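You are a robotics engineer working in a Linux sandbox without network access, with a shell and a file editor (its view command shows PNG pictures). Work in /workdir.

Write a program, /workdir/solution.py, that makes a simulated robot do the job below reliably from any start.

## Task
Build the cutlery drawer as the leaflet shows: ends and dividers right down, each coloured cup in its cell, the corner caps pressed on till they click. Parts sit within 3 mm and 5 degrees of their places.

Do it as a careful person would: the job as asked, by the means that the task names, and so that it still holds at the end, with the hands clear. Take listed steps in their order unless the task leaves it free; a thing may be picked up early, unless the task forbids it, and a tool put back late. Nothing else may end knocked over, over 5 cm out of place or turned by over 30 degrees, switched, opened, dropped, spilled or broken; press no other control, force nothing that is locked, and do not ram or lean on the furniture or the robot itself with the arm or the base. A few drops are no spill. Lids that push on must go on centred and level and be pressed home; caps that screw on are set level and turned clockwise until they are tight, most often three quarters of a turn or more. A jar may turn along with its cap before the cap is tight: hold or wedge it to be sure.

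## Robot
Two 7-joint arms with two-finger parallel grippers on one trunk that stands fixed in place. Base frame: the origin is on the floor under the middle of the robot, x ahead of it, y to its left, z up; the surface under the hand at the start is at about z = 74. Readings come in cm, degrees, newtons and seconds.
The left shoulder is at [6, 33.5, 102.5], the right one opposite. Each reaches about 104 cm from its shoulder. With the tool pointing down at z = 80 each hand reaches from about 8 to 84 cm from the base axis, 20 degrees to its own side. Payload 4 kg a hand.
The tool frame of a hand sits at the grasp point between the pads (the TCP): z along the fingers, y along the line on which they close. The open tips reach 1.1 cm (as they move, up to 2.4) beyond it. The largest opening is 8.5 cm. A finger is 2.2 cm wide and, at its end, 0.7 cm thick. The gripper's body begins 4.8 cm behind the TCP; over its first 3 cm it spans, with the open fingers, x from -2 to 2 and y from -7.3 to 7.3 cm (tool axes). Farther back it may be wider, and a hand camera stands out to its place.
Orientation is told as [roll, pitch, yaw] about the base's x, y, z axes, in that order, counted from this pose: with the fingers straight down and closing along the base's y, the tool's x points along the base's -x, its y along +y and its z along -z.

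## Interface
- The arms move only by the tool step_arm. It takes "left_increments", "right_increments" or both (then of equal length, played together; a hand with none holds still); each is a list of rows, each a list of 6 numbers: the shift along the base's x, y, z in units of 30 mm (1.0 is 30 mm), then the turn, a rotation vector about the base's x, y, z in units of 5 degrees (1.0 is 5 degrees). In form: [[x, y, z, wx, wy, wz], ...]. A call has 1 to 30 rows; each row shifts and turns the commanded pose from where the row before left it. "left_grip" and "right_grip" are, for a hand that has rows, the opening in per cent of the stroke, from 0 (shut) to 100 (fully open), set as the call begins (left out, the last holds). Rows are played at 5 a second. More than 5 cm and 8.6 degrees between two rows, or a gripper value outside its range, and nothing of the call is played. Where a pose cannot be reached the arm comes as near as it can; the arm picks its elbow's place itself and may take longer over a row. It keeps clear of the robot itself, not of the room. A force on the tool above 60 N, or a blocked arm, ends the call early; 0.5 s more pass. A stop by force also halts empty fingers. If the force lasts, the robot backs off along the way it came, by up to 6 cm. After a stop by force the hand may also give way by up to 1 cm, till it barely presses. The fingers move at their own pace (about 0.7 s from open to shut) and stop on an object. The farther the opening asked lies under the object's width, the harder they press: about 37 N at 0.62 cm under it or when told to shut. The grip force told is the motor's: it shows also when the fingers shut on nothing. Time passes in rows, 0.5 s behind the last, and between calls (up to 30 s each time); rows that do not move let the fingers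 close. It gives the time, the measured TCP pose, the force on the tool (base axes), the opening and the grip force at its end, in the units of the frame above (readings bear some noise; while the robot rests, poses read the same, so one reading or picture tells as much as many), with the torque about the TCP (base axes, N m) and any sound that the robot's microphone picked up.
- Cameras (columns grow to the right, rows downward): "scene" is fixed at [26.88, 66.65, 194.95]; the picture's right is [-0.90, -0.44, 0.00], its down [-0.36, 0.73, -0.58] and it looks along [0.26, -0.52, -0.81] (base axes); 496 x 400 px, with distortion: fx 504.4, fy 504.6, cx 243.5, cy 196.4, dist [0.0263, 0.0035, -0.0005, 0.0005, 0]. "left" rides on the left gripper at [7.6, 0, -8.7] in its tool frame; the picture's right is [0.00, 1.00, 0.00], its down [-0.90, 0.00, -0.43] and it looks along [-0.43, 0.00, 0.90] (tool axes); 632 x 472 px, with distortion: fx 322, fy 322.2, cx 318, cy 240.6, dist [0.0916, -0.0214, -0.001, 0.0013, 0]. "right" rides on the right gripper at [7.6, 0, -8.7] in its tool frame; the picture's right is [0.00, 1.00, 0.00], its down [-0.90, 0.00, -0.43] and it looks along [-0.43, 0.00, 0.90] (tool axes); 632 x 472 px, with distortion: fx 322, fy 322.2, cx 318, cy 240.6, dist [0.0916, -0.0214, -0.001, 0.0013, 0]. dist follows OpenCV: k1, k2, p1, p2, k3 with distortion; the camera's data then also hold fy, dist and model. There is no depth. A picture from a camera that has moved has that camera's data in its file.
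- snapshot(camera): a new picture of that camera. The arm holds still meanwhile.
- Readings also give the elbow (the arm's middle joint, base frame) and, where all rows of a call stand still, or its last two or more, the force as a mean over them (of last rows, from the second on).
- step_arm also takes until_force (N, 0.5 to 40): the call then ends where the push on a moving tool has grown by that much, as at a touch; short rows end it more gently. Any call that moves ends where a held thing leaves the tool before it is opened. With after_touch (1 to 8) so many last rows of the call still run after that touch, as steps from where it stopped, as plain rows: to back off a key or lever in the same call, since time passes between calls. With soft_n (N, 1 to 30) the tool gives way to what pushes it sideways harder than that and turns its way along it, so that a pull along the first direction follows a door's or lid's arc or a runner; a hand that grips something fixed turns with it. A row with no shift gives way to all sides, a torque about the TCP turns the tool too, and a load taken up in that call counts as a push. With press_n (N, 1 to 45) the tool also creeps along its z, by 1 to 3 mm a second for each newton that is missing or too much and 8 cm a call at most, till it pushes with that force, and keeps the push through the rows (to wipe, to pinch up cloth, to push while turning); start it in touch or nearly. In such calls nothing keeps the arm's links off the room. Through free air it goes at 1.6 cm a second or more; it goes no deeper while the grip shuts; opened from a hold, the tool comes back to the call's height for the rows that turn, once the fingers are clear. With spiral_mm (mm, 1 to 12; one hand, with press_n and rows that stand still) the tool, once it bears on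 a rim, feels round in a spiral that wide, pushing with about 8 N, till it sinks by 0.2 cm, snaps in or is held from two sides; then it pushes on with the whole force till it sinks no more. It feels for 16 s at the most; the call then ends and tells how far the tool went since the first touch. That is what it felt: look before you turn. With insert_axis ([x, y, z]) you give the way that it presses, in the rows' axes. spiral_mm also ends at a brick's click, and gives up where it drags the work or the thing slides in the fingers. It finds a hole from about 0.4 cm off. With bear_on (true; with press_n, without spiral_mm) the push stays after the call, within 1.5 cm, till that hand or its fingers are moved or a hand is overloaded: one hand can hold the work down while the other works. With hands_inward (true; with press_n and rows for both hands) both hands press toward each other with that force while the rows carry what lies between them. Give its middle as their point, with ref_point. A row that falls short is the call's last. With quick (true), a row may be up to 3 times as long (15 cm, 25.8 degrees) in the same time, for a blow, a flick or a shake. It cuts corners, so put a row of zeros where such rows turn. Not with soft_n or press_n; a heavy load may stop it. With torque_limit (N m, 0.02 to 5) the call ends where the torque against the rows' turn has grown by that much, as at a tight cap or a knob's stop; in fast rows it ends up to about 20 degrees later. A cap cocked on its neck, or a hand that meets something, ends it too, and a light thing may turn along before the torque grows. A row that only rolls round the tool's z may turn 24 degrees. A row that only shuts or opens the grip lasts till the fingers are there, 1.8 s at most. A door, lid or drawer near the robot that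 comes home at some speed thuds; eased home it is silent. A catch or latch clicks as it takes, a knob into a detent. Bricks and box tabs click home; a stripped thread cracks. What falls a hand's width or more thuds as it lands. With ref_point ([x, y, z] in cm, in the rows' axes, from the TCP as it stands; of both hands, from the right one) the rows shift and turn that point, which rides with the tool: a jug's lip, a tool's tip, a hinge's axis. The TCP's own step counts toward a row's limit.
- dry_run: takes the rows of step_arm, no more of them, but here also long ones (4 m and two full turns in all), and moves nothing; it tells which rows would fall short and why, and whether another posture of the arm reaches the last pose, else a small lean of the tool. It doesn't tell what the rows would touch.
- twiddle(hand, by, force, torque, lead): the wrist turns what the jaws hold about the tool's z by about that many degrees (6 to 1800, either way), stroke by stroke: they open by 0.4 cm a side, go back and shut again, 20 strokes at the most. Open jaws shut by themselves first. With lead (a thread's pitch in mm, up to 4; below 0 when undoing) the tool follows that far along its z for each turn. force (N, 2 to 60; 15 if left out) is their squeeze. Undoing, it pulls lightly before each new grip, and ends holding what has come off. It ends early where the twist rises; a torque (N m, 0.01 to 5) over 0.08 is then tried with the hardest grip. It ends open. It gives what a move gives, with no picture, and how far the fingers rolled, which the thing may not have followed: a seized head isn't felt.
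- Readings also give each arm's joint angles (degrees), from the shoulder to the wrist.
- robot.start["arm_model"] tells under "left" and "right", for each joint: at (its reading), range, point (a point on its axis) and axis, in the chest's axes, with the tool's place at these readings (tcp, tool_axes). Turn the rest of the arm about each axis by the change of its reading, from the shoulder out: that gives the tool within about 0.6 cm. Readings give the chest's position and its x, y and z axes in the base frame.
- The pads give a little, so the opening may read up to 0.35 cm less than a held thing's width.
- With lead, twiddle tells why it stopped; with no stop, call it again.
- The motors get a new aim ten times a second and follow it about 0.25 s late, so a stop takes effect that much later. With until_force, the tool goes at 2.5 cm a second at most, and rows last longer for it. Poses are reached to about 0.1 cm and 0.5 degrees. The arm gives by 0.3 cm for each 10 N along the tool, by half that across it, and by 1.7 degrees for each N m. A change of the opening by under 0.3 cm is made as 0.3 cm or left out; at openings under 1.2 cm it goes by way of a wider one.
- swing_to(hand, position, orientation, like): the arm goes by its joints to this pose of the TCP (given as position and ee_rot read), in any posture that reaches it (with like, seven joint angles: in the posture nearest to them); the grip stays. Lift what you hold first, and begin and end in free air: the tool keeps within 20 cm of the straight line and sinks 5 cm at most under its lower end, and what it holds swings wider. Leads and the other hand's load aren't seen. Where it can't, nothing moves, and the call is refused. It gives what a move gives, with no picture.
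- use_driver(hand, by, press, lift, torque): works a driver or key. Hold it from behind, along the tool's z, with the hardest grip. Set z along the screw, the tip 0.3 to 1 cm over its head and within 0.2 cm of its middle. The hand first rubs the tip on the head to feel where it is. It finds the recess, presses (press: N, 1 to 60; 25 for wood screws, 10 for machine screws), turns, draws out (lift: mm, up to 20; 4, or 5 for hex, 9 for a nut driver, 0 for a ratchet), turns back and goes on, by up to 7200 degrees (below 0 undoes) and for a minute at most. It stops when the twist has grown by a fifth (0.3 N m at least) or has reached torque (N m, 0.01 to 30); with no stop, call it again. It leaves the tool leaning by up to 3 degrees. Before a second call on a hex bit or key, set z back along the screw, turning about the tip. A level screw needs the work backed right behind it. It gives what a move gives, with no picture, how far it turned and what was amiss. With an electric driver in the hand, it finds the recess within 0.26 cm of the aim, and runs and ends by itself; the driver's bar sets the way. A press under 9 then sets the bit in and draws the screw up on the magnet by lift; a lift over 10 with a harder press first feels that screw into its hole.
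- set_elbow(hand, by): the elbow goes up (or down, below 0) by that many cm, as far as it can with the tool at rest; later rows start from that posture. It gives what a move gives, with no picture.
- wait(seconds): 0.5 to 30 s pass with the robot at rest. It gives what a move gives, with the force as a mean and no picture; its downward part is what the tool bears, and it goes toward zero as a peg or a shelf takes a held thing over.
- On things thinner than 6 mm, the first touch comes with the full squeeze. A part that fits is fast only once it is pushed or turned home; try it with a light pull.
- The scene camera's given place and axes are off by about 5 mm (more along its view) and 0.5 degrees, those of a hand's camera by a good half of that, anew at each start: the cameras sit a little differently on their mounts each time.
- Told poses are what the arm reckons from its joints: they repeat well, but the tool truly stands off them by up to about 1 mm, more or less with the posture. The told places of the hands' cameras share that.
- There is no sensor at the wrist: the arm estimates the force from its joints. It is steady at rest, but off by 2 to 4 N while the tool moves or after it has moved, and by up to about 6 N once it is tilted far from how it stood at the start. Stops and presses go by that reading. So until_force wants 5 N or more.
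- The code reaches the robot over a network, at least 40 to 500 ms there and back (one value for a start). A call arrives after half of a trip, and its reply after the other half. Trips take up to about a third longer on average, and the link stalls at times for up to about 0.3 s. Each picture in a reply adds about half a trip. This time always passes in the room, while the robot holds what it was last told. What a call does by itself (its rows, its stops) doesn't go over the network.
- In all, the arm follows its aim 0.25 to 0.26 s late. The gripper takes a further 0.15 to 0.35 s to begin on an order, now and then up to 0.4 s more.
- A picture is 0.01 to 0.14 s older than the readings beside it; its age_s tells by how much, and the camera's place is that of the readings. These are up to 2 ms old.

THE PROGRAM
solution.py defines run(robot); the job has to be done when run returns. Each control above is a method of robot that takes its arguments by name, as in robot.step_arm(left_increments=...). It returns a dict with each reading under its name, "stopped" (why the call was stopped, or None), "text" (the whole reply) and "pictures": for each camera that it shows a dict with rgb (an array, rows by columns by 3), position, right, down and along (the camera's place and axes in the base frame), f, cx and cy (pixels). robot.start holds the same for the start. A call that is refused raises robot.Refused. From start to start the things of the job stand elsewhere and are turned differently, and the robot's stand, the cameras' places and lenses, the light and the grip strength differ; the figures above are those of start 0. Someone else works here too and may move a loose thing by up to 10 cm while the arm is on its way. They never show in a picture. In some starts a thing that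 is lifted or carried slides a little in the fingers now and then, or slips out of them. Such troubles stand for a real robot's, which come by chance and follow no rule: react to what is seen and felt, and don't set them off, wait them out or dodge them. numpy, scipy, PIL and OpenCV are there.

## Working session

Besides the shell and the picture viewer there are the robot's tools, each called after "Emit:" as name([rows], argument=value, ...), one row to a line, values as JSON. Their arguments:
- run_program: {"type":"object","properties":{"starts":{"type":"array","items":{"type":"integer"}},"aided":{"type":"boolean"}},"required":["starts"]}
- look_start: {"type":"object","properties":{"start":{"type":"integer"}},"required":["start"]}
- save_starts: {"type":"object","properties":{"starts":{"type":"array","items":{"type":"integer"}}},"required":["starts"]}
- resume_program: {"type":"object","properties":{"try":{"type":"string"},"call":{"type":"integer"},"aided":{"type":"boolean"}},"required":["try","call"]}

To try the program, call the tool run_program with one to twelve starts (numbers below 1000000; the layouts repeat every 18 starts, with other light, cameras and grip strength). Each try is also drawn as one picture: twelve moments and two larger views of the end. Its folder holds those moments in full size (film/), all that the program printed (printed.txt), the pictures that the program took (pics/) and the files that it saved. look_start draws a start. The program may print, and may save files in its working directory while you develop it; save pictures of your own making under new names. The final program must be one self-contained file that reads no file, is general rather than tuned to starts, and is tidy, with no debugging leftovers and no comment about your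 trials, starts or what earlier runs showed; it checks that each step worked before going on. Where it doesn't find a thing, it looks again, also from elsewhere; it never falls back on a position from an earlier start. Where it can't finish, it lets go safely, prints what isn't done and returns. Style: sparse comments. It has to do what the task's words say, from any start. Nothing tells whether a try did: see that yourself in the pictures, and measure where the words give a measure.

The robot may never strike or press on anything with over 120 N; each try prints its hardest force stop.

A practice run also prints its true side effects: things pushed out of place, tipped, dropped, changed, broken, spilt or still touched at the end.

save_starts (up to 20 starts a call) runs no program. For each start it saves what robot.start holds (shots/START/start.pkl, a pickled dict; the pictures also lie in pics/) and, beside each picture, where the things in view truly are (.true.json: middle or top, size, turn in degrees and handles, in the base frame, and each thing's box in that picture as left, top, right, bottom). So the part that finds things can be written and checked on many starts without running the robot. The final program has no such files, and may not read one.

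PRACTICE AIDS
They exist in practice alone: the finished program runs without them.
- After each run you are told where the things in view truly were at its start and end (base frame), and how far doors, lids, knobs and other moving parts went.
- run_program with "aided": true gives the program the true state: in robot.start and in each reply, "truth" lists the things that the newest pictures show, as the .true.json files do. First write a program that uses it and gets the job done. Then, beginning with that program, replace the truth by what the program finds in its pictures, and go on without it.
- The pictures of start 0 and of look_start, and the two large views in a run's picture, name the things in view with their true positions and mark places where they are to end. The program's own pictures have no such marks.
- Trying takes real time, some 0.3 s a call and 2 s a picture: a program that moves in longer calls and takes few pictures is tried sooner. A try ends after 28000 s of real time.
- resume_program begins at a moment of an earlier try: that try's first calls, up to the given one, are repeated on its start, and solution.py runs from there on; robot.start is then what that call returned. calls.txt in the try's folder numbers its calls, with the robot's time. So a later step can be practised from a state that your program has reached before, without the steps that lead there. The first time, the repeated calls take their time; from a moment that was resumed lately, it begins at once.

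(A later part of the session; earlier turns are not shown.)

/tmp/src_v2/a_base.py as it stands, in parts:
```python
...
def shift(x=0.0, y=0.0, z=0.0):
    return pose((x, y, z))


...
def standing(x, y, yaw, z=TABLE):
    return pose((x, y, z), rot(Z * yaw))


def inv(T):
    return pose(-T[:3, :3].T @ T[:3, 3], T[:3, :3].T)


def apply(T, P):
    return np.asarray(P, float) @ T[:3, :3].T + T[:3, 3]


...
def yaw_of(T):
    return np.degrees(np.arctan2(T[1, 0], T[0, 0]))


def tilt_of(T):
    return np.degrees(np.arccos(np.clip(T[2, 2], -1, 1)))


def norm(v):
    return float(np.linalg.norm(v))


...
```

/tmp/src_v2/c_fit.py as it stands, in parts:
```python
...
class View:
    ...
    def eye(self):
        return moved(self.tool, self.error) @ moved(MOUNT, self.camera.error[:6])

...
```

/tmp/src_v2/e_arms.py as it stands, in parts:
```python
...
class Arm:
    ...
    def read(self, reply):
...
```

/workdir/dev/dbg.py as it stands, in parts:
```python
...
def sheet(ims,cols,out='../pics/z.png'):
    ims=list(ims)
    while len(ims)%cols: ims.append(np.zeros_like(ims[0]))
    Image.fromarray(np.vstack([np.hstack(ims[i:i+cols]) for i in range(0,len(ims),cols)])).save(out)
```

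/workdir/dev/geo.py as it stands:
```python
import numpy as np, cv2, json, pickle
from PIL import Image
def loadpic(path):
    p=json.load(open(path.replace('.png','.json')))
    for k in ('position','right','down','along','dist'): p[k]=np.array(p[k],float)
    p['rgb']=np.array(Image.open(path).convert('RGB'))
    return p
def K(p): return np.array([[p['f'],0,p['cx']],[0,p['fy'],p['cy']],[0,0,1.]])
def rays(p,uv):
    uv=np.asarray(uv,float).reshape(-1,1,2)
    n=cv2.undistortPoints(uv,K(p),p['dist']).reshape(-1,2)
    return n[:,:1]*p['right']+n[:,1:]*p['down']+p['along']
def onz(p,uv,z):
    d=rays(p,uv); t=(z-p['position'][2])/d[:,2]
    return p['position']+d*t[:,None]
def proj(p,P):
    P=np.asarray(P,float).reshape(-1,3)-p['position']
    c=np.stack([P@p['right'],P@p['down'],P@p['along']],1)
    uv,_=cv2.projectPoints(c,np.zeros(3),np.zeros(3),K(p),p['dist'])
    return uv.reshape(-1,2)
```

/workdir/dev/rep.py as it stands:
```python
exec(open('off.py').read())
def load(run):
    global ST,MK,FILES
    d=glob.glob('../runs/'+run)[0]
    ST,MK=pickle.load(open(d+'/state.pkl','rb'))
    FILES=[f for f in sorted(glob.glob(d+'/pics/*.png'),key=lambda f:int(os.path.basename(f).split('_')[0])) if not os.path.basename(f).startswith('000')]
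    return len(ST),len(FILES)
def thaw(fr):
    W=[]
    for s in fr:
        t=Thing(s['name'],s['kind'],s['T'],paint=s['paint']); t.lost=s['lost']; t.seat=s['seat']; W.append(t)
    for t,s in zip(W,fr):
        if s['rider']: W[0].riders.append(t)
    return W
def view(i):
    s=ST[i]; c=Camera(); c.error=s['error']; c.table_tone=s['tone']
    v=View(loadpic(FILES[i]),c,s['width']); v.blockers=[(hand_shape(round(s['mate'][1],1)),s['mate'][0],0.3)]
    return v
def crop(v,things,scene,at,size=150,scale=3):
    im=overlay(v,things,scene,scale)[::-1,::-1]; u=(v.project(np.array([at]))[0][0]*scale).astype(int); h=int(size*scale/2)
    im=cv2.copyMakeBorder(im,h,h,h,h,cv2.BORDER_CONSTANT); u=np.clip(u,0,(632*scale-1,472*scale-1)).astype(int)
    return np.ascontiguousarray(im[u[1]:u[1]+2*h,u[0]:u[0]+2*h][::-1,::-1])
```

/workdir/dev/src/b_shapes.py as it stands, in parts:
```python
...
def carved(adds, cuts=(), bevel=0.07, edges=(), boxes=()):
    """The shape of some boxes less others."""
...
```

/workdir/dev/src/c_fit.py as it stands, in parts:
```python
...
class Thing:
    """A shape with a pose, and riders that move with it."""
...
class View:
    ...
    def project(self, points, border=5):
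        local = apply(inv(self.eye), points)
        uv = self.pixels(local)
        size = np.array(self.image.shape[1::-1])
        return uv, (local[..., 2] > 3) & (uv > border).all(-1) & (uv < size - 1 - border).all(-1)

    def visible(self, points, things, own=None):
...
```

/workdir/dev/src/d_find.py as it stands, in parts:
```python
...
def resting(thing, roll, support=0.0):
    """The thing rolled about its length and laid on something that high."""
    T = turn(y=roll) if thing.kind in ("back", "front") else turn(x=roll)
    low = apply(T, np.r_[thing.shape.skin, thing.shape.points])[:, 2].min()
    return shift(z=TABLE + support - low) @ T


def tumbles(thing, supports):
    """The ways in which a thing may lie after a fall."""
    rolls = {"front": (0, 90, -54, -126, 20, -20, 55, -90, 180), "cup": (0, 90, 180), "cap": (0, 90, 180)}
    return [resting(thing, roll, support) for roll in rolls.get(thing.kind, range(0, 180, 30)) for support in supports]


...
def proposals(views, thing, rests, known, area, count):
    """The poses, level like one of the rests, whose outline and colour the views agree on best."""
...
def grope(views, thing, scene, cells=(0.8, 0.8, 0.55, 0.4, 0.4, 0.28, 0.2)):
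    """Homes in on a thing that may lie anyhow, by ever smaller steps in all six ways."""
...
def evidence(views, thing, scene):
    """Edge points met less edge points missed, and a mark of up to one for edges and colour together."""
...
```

View /workdir/start0/pics/000_scene.png

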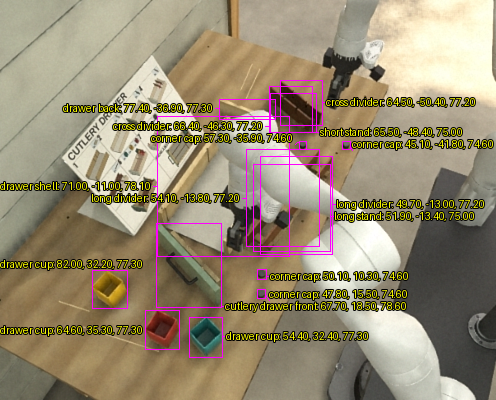

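```bash
cd /workdir; ls runs/024_start39; cat runs/024_start39/log.txt | cut -c1-170 | head -150
```

```text
calls.txt
film
film.png
log.txt
pics
printed.txt
solution.py
state.pkl
found shell [ 62.27 -11.89  73.99] 78.2 0.94
found leaflet [81.08 -4.13 74.65] -89.72 0.94
found front [61.13 19.01 73.95] -85.1 0.93
found teal cup [44.93 38.08 73.99] 20.7 0.8
found yellow cup [82.68 31.72 73.99] 50.62 0.79
found red cup [60.1  31.8  73.99] 176.97 0.76
found long divider [37.8  -9.73 74.51] -88.91 0.88
found long divider [42.29 -9.65 74.48] -88.85 0.89
found cross divider [ 61.63 -44.17  74.49] 33.09 0.93
found cross divider [ 64.08 -47.95  74.48] 33.11 0.88
found back [ 57.97 -35.49  73.97] -90.09 0.94
found corner cap [36.58 25.86 74.  ] 44.96 0.98
found corner cap [59.04 13.83 74.  ] 44.47 0.97
found corner cap [ 35.6  -34.36  73.99] 44.77 0.92
found corner cap [ 50.35 -43.93  74.  ] 45.16 0.87
found long stand [40.04 -9.63 74.  ] -88.88 0.64
found short stand [ 62.86 -46.    74.  ] 33.09 0.63
cams ('teal', 'yellow', 'red') [array([-0.05,  0.45, -0.24, -0.02, -0.16, -0.02, -0.03]), array([ 0.22, -0.12, -0.11, -0.21,  0.18,  0.09,  0.06])]
== 0 the back clock 62.7 cpu 23
 plan the back 0.69 0.69 right
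   seen 10 back [ 58.   -35.48  73.97] -90.11 0.95
   seen 11 back [ 58.02 -35.46  73.97] -90.03 0.96
   gripped 1.2 [-0.03 -0.09 -0.01  0.12  0.1  -0.1 ]
    right 105.3 stopped in row 4 (right hand): the held thing left the tool; the commanded pose is now the measured one  [2.2 1.7 0.5] 0.32
!! the back slipped out
== 1 the back clock 109.1 cpu 24
 plan the back 0.67 0.67 right
   seen 14 back [ 58.3  -35.37  74.  ] -89.77 0.97
   seen 15 back [ 58.33 -35.37  74.  ] -89.76 0.97
   gripped 1.2 [-0.01 -0.04  0.04  0.19  0.49  0.17]
   watch [  3.42 -19.53 -25.87]
   seen 17 shell [ 62.23 -11.84  74.07] 78.23 0.81
   in hand 0.89 [-0.13 -0.03 -0.   -0.33  0.57 -0.02] [-0.05 -0.02  0.06 -0.06  0.01 -0.04]
   at 8.86 8.73 0.1 [ 0.08  0.01 -8.79  0.35 -0.43 -0.22]
   seen 19 shell [ 62.26 -11.83  74.04] 78.27 0.86
   in hand 0.93 [-0.02 -0.03 -0.01 -0.19  0.1   0.05] [-0.05 -0.03  0.04 -0.05  0.02 -0.01]
   at 7.52 7.48 0.06 [ 0.03  0.   -7.5   0.12 -0.16  0.25]
   seen 21 shell [ 62.22 -11.81  74.04] 78.22 0.84
   in hand 0.93 [ 0.05  0.01  0.03 -0.02 -0.26 -0.06] [-0.05 -0.01  0.05 -0.04  0.02 -0.05]
   at 5.83 5.77 0.07 [-0.05  0.04 -5.8   0.19  0.14 -0.09]
   seen 23 shell [ 62.23 -11.8   74.02] 78.22 0.89
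   in hand 0.97 [-0.02  0.01 -0.02  0.16  0.1  -0.07] [-0.07 -0.01  0.07 -0.01  0.   -0.04]
   at 2.51 2.49 0.05 [ 0.04  0.01 -2.5   0.1   0.04 -0.02]
   seen 25 shell [ 62.26 -11.83  73.99] 78.19 0.89
   in hand 0.95 [-0.02  0.   -0.03  0.05  0.09  0.05] [-0.05 -0.05  0.06 -0.02  0.   -0.03]
   at -0.03 -0.04 0.04 [ 0.01  0.02  0.04  0.07 -0.04 -0.06]
   seen 27 shell [ 62.28 -11.82  73.99] 78.22 0.94
   inspect back 0.94 -0.04 0.03 [-0.03 -0.   -0.06 -0.26  0.18  0.01]
== 2 the front clock 178.8 cpu 29
 plan the front 1.4 1.4 right
   seen 28 front [61.1  19.05 73.94] -85.06 0.96
   seen 29 front [61.16 19.05 73.93] -85.07 0.95
   gripped 1.6 [ 0.01 -0.04 -0.07 -0.14  0.62 -0.22]
   watch [  2.48 -13.81 -20.23]
   seen 31 shell [ 62.33 -11.85  74.04] 78.21 0.96
   in hand 0.88 [ 0.01 -0.1  -0.1  -0.67 -0.19 -0.08] [ 0.    0.08 -0.    0.04  0.06 -0.05]
   at 8.88 8.79 0.21 [-0.01  0.2  -8.84  0.71  0.14 -0.11]
   seen 33 shell [ 62.32 -11.88  74.02] 78.2 0.95
   in hand 0.92 [ 0.02 -0.03  0.03 -0.15 -0.04 -0.02] [ 0.    0.04 -0.    0.01  0.06 -0.07]
   at 7.48 7.43 0.05 [-0.05  0.02 -7.46  0.18  0.11 -0.06]
   seen 35 shell [ 62.35 -11.86  74.03] 78.2 0.96
   in hand 0.93 [-0.04 -0.03 -0.01 -0.25  0.13  0.11] [ 0.    0.07  0.01 -0.02  0.07 -0.04]
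   at 5.91 5.85 0.03 [ 0.03 -0.01 -5.88 -0.11 -0.15 -0.01]
   seen 37 shell [ 62.32 -11.89  74.02] 78.12 0.97
   in hand 0.95 [-0.   -0.01  0.   -0.09  0.06  0.02] [ 0.    0.07  0.04 -0.03  0.07  0.01]
   at 2.53 2.46 0.03 [ 0.02  0.   -2.49  0.09 -0.25 -0.06]
    right 233.5 stopped in row 13 (right hand): force  [-0.4  1.  -3. ] 1.6
   seen 39 shell [ 62.32 -11.88  74.01] 78.2 0.97
   in hand 0.93 [ 0.01 -0.02  0.01 -0.12 -0.08  0.03] [0.02 0.06 0.06 0.03 0.06 0.01]
   at -0.03 -0.06 0.02 [ 0.01  0.01  0.05  0.25 -0.15  0.02]
   seen 41 shell [ 62.32 -11.86  74.  ] 78.17 0.97
   inspect front 0.96 -0.06 0.08 [-0.02 -0.07 -0.06 -0.2   0.04 -0.04]
== 3 a cross divider clock 246.9 cpu 33
 plan a cross divider 0.11 0.11 right
   seen 42 cross divider [ 61.69 -44.17  74.49] -146.93 0.92
   seen 43 cross divider [ 61.7  -44.17  74.49] -147.05 0.92
   gripped 0.6 [-0.02 -0.06  0.02  0.01  0.1   0.05]
   watch [  2.52 -13.68 -20.26]
   seen 45 shell [ 62.24 -11.8   74.06] 78.09 0.97
   in hand 0.95 [-0.04 -0.04  0.04 -0.63  0.18 -0.12] [ 0.    0.07  0.1  -0.06  0.   -0.08]
   at 8.82 8.79 0.1 [-0.08  0.05 -8.8   0.58 -0.18  0.05]
   seen 47 shell [ 62.25 -11.81  74.06] 78.08 0.96
   in hand 0.95 [-0.01  0.   -0.01 -0.02  0.01 -0.03] [ 0.02  0.06  0.1  -0.07 -0.01 -0.1 ]
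   at 7.59 7.47 0.1 [ 0.07  0.05 -7.53 -0.1  -0.34  0.09]
   seen 49 shell [ 62.24 -11.8   74.07] 78.09 0.96
   in hand 0.97 [ 0.01  0.    0.01 -0.03 -0.11 -0.2 ] [ 0.01  0.07  0.11 -0.06 -0.01 -0.1 ]
   at 5.97 5.81 0.05 [-0.05  0.02 -5.89  0.38  0.39  0.02]
   seen 51 shell [ 62.28 -11.79  73.98] 78.12 0.97
   in hand 0.98 [-0.01  0.02 -0.02  0.11 -0.08 -0.01] [ 0.02  0.02  0.06 -0.01 -0.03 -0.07]
   at 2.48 2.4 0.04 [-0.01  0.02 -2.44 -0.4  -0.14  0.14]
   seen 53 shell [ 62.28 -11.76  73.97] 78.11 0.97
   in hand 0.94 [ 0.05 -0.01 -0.01  0.09 -0.54  0.11] [ 0.01  0.03  0.05 -0.01 -0.04 -0.08]
   at 0.12 -0.09 0.08 [-0.07  0.02 -0.02  0.03  0.63 -0.22]
   seen 55 shell [ 62.26 -11.82  73.98] 78.09 0.97
   inspect cross divider 0.94 -0.01 0.09 [ 0.03  0.07 -0.02  0.32 -0.15  0.06]
== 4 a cross divider clock 306.0 cpu 39
 plan a cross divider 0.0 0.0 right
   seen 56 cross divider [ 64.14 -47.94  74.48] -146.88 0.84
   seen 57 cross divider [ 64.13 -47.94  74.48] -147.11 0.91
   gripped 0.6 [-0.01 -0.04  0.03  0.02  0.13  0.19]
   watch [  2.44 -13.77 -20.3 ]
   seen 59 shell [ 62.25 -11.83  74.05] 78.06 0.96
   in hand 0.93 [-0.   -0.05  0.04 -0.56  0.21 -0.06] [-0.05  0.04  0.06 -0.05  0.   -0.09]
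   at 8.96 8.81 0.13 [-0.04  0.1  -8.89  0.58 -0.56 -0.11]
   seen 61 shell [ 62.27 -11.83  74.03] 78.02 0.96
   in hand 0.97 [-0.    0.   -0.01 -0.02 -0.02 -0.02] [-0.02  0.03  0.04 -0.05 -0.01 -0.12]
   at 7.52 7.46 0.05 [-0.04  0.01 -7.49  0.2  -0.2  -0.11]
   seen 63 shell [ 62.27 -11.83  74.03] 78.03 0.95
   in hand 0.99 [-0.    0.   -0.01 -0.02  0.02 -0.04] [-0.01  0.02  0.05 -0.04 -0.01 -0.11]
   at 5.82 5.79 0.04 [ 0.03  0.01 -5.8  -0.16  0.14 -0.05]
   seen 65 shell [ 62.28 -11.82  74.  ] 78.05 0.97
   in hand 0.98 [-0.    0.01 -0.02  0.06  0.02  0.17] [-0.02 -0.    0.03  0.01 -0.02 -0.11]
   at 2.53 2.51 0.05 [-0.01  0.04 -2.52  0.03  0.04  0.07]
   seen 67 shell [ 62.27 -11.78  73.97] 78.0 0.97
   in hand 0.96 [-0.    0.    0.01 -0.01 -0.02  0.04] [-0.03  0.04  0.03  0.01 -0.02 -0.12]
   at 0.01 -0.04 0.04 [-0.03  0.02  0.01  0.26  0.08  0.02]
   seen 69 shell [ 62.28 -11.82  74.01] 78.09 0.97
   inspect cross divider 0.93 -0.03 0.06 [ 0.03  0.05 -0.03  0.14 -0.05  0.02]
== 5 a long divider clock 365.1 cpu 45
 plan a long divider 0.12 0.12 right
   seen 70 long divider [42.27 -9.59 74.48] -88.98 0.88
   seen 71 long divider [42.32 -9.59 74.48] -88.83 0.94
   gripped 0.6 [-0.03 -0.08 -0.02 -0.11 -0.09  0.07]
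   watch [ 18.72  -6.76 -25.82]
   seen 73 shell [ 62.3  -11.85  74.02] 78.07 0.85
   in hand 0.9 [ 0.04  0.06 -0.02 -0.02 -0.37 -0.1 ] [ 0.04  0.11  0.09  0.03 -0.01  0.01]
   at 8.82 8.81 0.22 [-0.06  0.04 -8.82 -0.    0.06  0.45]
   seen 75 shell [ 62.29 -11.84  74.01] 78.1 0.83
   in hand 0.95 [ 0.01  0.   -0.    0.   -0.11  0.01] [ 0.03  0.11  0.08  0.05 -0.    0.03]
   at 7.5 7.48 0.03 [-0.01 -0.02 -7.49  0.01  0.17 -0.04]
   seen 77 shell [ 62.3  -11.83  74.01] 78.06 0.8
   in hand 0.96 [-0.01  0.01  0.02  0.07  0.07 -0.02] [ 0.04  0.13  0.07  0.05 -0.01 -0.  ]
   at 5.8 5.76 0.02 [-0.01 -0.01 -5.78 -0.04  0.07 -0.05]
   seen 79 shell [ 62.32 -11.81  74.02] 78.07 0.77
   in hand 0.92 [-0.01 -0.03 -0.07  0.04  0.03  0.  ] [ 0.08  0.13  0.08  0.08  0.   -0.01]
   at 3.07 3.01 0.03 [ 0.01 -0.   -3.04 -0.06  0.11 -0.06]
   seen 81 shell [ 62.32 -11.83  74.02] 78.07 0.77
   in hand 0.92 [ 0.02  0.01  0.08 -0.07 -0.15  0.04] [ 0.08  0.12  0.08  0.04 -0.01  0.02]
   at 1.65 1.6 0.03 [-0.   -0.02 -1.63  0.04 -0.21 -0.06]
   seen 83 shell [ 62.31 -11.85  74.01] 78.05 0.79
   in hand 0.96 [ 0.02  0.03 -0.04  0.06 -0.1  -0.02] [ 0.06  0.11  0.07  0.04 -0.01 -0.01]
   at -0.05 -0.07 0.05 [-0.03 -0.03  0.06 -0.03 -0.02 -0.02]
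   seen 85 shell [ 62.27 -11.92  73.99] 78.12 0.92
   inspect long divider 0.98 -0.05 0.13 [ 0.12  0.03 -0.07 -0.26 -1.36  0.02]
== 6 a long divider clock 441.7 cpu 54
 plan a long divider 0.14 0.14 right
   seen 86 long divider [37.8  -9.71 74.5 ] -88.82 0.94
   seen 87 long divider [37.82 -9.67 74.5 ] -88.82 0.79
   gripped 0.6 [-0.02  0.    0.02  0.1   0.23  0.05]
   watch [  9.8  -17.16 -25.76]
```

```bash
cd /workdir/dev; cat dbg.py; cat > /tmp/v.py <<'E'
exec(open('rep.py').read())
ims=[]
for s,a,c in ((5,70,(60.9,32,76.6)),(7,73,(47.2,37.3,76.6)),(8,68,(58.6,25.6,76.6))):
    load(f'025_start{s}')
    for i in range(a,a+4):
        ims.append(cv2.resize(crop(view(i),[],[],c,300,1),(300,300)))
sheet(ims,4,'../pics/z.png')
E
python3 /tmp/v.py
```

```text
import glob,pickle,os,json,sys,time
from PIL import Image
from geo import loadpic
np.set_printoptions(precision=3,suppress=True,linewidth=170)
def overlay(v,things,scene=None,scale=1.5,pads=False):
    im=cv2.resize(v.picture['rgb'],None,fx=scale,fy=scale,interpolation=cv2.INTER_CUBIC)
    for t in list(things)+[Thing('p','pads',moved(v.tool,v.error))]*pads:
        P,D,W=outline(v,t,scene or things)
        if len(P)<1: continue
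        G,r,g,s=edge_terms(v,P,D,np.full(len(P),2.)); u=v.project(P)[0]
        for a,rr,gg,w in zip(u,r,g,W):
            if w<0.25: continue
            col=(0,0,255) if gg<12 else (0,255,0) if abs(rr)<0.7 else (255,0,0)
            cv2.circle(im,tuple(np.round(((a+.5)*scale-.5)*8).astype(int)),7,col,-1,cv2.LINE_AA,3)
    return np.ascontiguousarray(im[::-1,::-1])
def sheet(ims,cols,out='../pics/z.png'):
    ims=list(ims)
    while len(ims)%cols: ims.append(np.zeros_like(ims[0]))
    Image.fromarray(np.vstack([np.hstack(ims[i:i+cols]) for i in range(0,len(ims),cols)])).save(out)Traceback (most recent call last):
  File "/tmp/v.py", line 1, in <module>
    exec(open('rep.py').read())
    ~~~~^^^^^^^^^^^^^^^^^^^^^^^
  File "<string>", line 1, in <module>
  File "<string>", line 6, in <module>
  File "<string>", line 3, in <module>
ModuleNotFoundError: No module named 'geo'
```

View /workdir/pics/z.png

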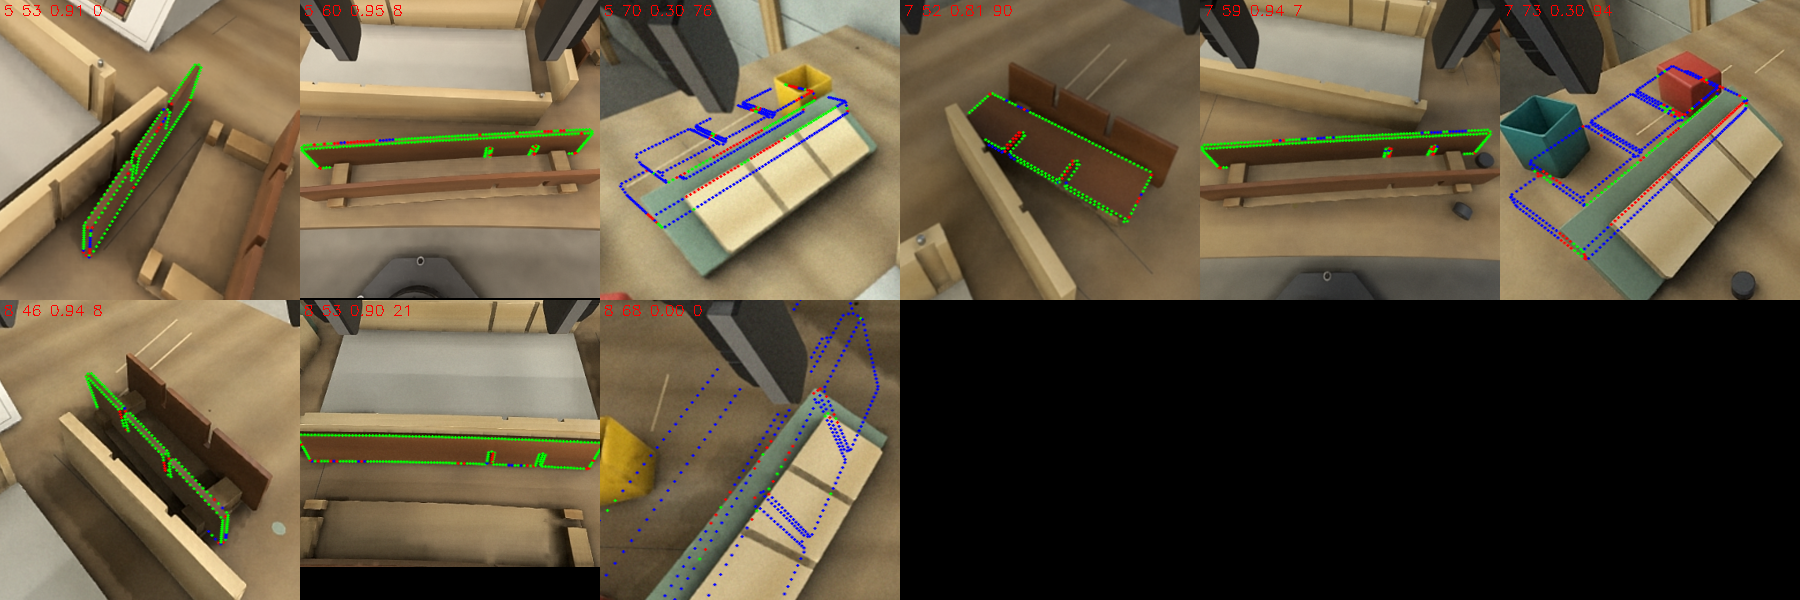

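```bash
cd /workdir/dev; cat > d2.py <<'E'
exec(open('rep.py').read())
DEBUG=True
ims=[]
for s,a,c,yaw in ((5,70,(60.9,32,76.6),-87),(7,73,(47.2,37.3,76.6),-79),(8,68,(58.6,25.6,76.6),-113)):
    load(f'025_start{s}')
    k,at,a,b=[d for d in pickle.load(open(f'../runs/025_start{s}/drops.pkl','rb')) if d[2]==a][0]
    W=thaw(ST[a]['things']); t=W[k]; vs=[view(i) for i in range(a,b)]; known=[w for w in W if not w.lost]
    print(len(vs),at[:3,3])
    for roll in (-51,-129):
        R=standing(0,0,yaw,0)@resting(t,roll); m=apply(R,t.shape.middle); t.T=shift(c[0]-m[0],c[1]-m[1])@R
        print(roll,m,evidence(vs,t,known)); grope(vs,t,known); print(evidence(vs,t,known),apply(t.T,t.shape.middle),yaw_of(t.T),tilt_of(t.T))
        for v in vs[:2]: ims.append(cv2.resize(crop(v,[t],known+[t],c,300,1),(300,300)))
    for T in proposals(vs,t,tumbles(t,(0,)),known,at[:2,3,None]+(-22,22),6): print('   ',apply(T,t.shape.middle),round(yaw_of(T)),round(tilt_of(T)))
sheet(ims,4,'../pics/z.png')
E
python3 d2.py
```

```text
6 [61.632 18.832 87.988]
-51 [-0.283  5.393 77.05 ] (np.float64(111.70355536937677), np.float64(0.5285827767305117))
(np.float64(1493.74365789175), np.float64(0.9190856233120617)) [60.933 31.913 76.495] -87.41068654933581 58.042403417572686
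-129 [-0.092  1.747 77.05 ] (np.float64(-1067.1379338729382), np.float64(0.13196294918535817))
(np.float64(1493.7950150060651), np.float64(0.9191000514131301)) [60.933 31.913 76.495] -87.41036551835808 58.04426735373655
   peaks front [0.619 0.483 0.431 0.424 0.411 0.39 ]
    [61.232 32.032 77.125] -87 54
    [60.832 30.832 77.5  ] -87 90
    [60.832 31.632 77.125] -87 126
    [60.832 36.032 77.125] 93 54
    [61.232 32.832 78.391] 95 20
    [60.832 34.432 79.52 ] -86 20
5 [46.838 31.062 87.799]
-51 [-1.03   5.301 77.05 ] (np.float64(22.237652270793888), np.float64(0.505869252532074))
(np.float64(1554.7431282591822), np.float64(0.9501879122841269)) [47.184 37.235 76.496] -79.63247597981304 58.02073612964163
-129 [-0.334  1.718 77.05 ] (np.float64(-1237.4361572968965), np.float64(0.11887434133029769))
(np.float64(1552.2903497552873), np.float64(0.9493725469594154)) [47.186 37.233 76.488] -79.67077607427527 58.08063910739903
   peaks front [0.604 0.476 0.465 0.448 0.433 0.402]
    [47.638 37.462 77.125] -80 54
    [47.238 36.262 77.5  ] -81 90
    [46.838 41.462 77.125] 99 54
    [48.838 41.862 77.125] 99 54
    [47.238 36.662 77.125] -78 126
    [47.238 36.262 77.5  ] -81 90
6 [57.701 10.632 87.82 ]
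-51 [ 2.11   4.971 77.05 ] (np.float64(172.336311933994), np.float64(0.551489121556736))
(np.float64(1404.9737952971466), np.float64(0.9284491242425339)) [58.564 25.694 76.533] -112.8423243422049 58.013681370273616
-129 [ 0.684  1.611 77.05 ] (np.float64(-893.7501851034165), np.float64(0.10914977475664916))
(np.float64(-414.8049788641929), np.float64(0.2878768708831948)) [60.198 28.927 76.764] 67.41855754577189 137.9701302031307
   peaks front [0.619 0.488 0.458 0.445 0.425 0.42 ]
    [58.901 25.432 77.125] -111 54
    [58.101 24.632 77.5  ] -111 90
    [58.501 26.232 78.391] 66 20
    [58.101 25.432 77.125] -112 126
    [48.901  0.232 79.52 ] 177 20
    [58.901 25.032 78.6  ] 68 0
```

View /workdir/pics/z.png

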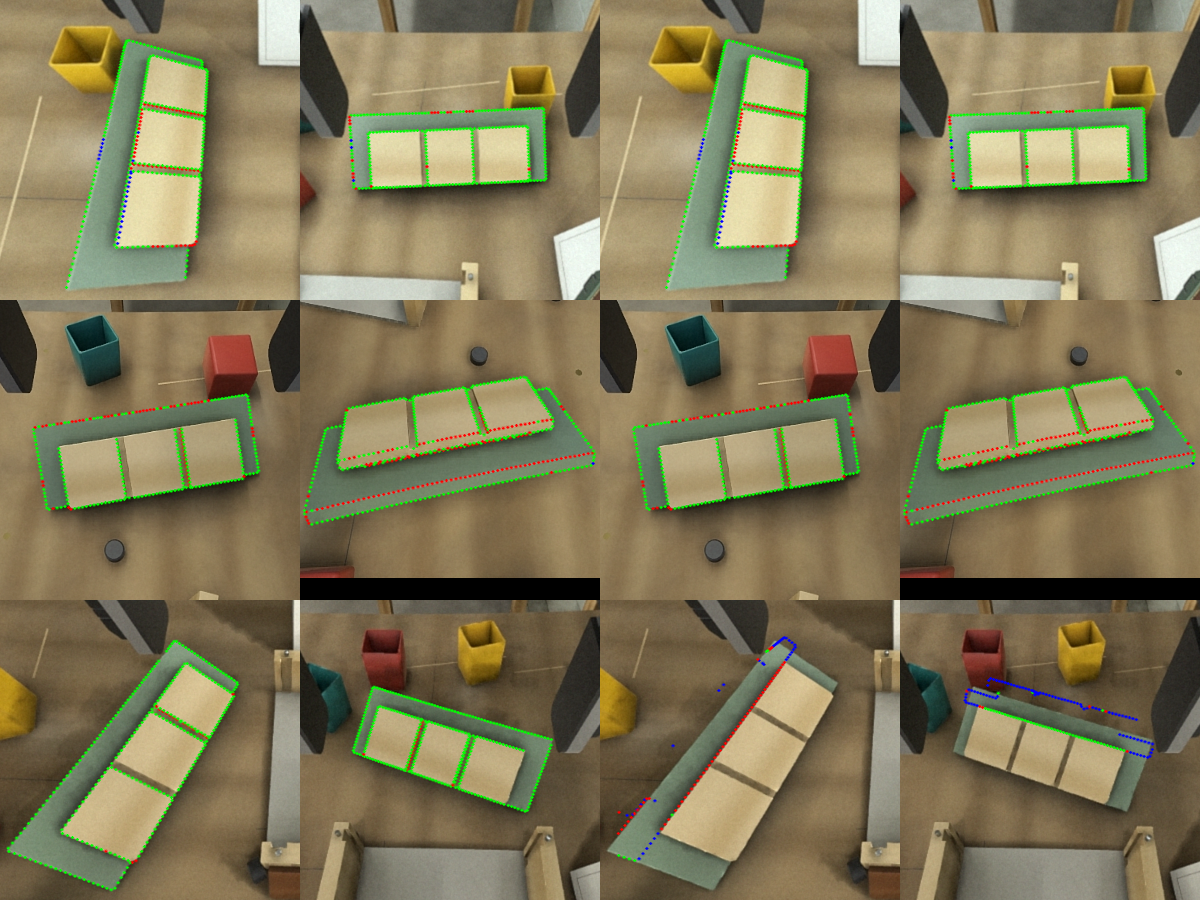

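```bash
cd /workdir/dev; cat > d3.py <<'E'
exec(open('rep.py').read())
ims=[]
for run in ('024_start39','024_start43','024_start41'):
    load(run)
    c=[]
    for i,s in enumerate(ST):
        if not s['things']: continue
        W=thaw(s['things']); t=[w for w in W if w.kind=='front'][0]
        if s['load'] is not None or t.lost: continue
        v=view(i); e=apply(inv(t.T),v.eye[:3,3]); p=apply(t.T,[(-5,0,5)])
        if v.project(p)[1][0] and e[0]<-8 and len(v.visible(apply(t.T,[(-6.6,y,5) for y in(-4,4)]),W,t))==2: c.append((norm(e)+e[2]*.5,i,t,v,W,e))
    for _,i,t,v,W,e in sorted(c,key=lambda x:x[0])[:2]:
        print(run,i,e)
        h=Thing('h','front',t.T); h.shape=carved([(-6.4,-5.4,-5.3,5.3,5.2,6.2)])
        ims.append(cv2.resize(crop(v,[h],[h],apply(t.T,(-5,0,5)),160,3),(480,480)))
sheet(ims,3,'../pics/z.png')
E
python3 d3.py; (Z=1 python3 d1.py "[2,3,5]" cup,cap > /tmp/a1 & Z=2 python3 d1.py "[7,8,4]" cup,cap > /tmp/a2; wait); cat /tmp/a1 /tmp/a2
```

```text
024_start39 179 [-14.254  -2.863  21.647]
024_start39 56 [-10.816 -14.695  23.944]
024_start43 172 [-8.771 10.608 26.611]
024_start43 187 [-30.707 -11.598  39.322]
024_start41 238 [ -9.016 -10.23   27.155]
024_start41 94 [ -9.884 -17.538  24.56 ]
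2 24 corner cap False 0.17 [18.2 16.7 74.6] 25 160 t 5.8
2 32 corner cap True 0.9 [39.1 21.3 74.7] -1 2 t 1.4
2 40 corner cap True 0.83 [ 52.6 -19.7  75.3] 0 2 t 4.6
2 48 teal cup True 0.89 [45.9 42.8 77.3] 67 177 t 3.6
2 55 red cup True 0.88 [60.1 34.8 77.3] 105 176 t 8.1
3 14 corner cap True 0.9 [59.8 10.4 74.6] -8 178 t 1.6
3 22 corner cap True 0.9 [36.5 25.8 74.6] -1 3 t 1.3
3 30 corner cap True 0.93 [ 50.  -49.2  74.6] -23 179 t 1.4
3 37 teal cup True 0.94 [55.5 47.4 76.6] 81 89 t 3.6
5 24 corner cap True 0.94 [ 42.6 -48.7  74.8] 6 3 t 1.3
5 32 corner cap True 0.89 [38.4 34.6 74.6] 8 9 t 1.1
5 39 teal cup True 0.78 [39.6 39.1 77.1] 106 177 t 12.3
5 46 red cup True 0.94 [39.9 25.7 76.6] 140 89 t 3.5
7 14 corner cap True 0.91 [32.6 16.6 74.6] 1 179 t 1.4
7 22 corner cap True 0.88 [ 38.  -26.6  74.6] 0 8 t 1.1
7 29 corner cap True 0.9 [ 38.1 -26.6  74.5] 78 2 t 2.1
[('front', np.False_, array([ 0.1, -0.2, -0.1, -0.1, -0. , -0. ]))]7 37 teal cup True 0.82 [39.9 52.3 77.2] 116 177 t 15.1
7 45 red cup True 0.96 [58.2 49.3 76.7] -1 89 t 3.5
8 14 corner cap True 0.87 [34.3 15.  74.7] 68 3 t 1.3
8 22 corner cap False 0.17 [ 20.9 -23.4  74.4] 39 7 t 4.5
8 29 corner cap True 0.87 [34.3 15.  74.7] 70 3 t 1.4
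8 38 red cup True 0.89 [48.4 39.8 77.3] 152 0 t 5.0
4 14 corner cap True 0.89 [47.9  8.8 74.6] 3 2 t 1.4
4 22 corner cap True 0.88 [33.6  4.5 74.6] 0 2 t 1.1
4 29 corner cap True 0.87 [ 49.7 -39.5  74.7] 3 1 t 1.1
4 36 teal cup True 0.8 [44.  24.7 77.2] 31 177 t 14.2
4 44 red cup True 0.96 [57.2 22.7 76.7] 9 89 t 3.7
```

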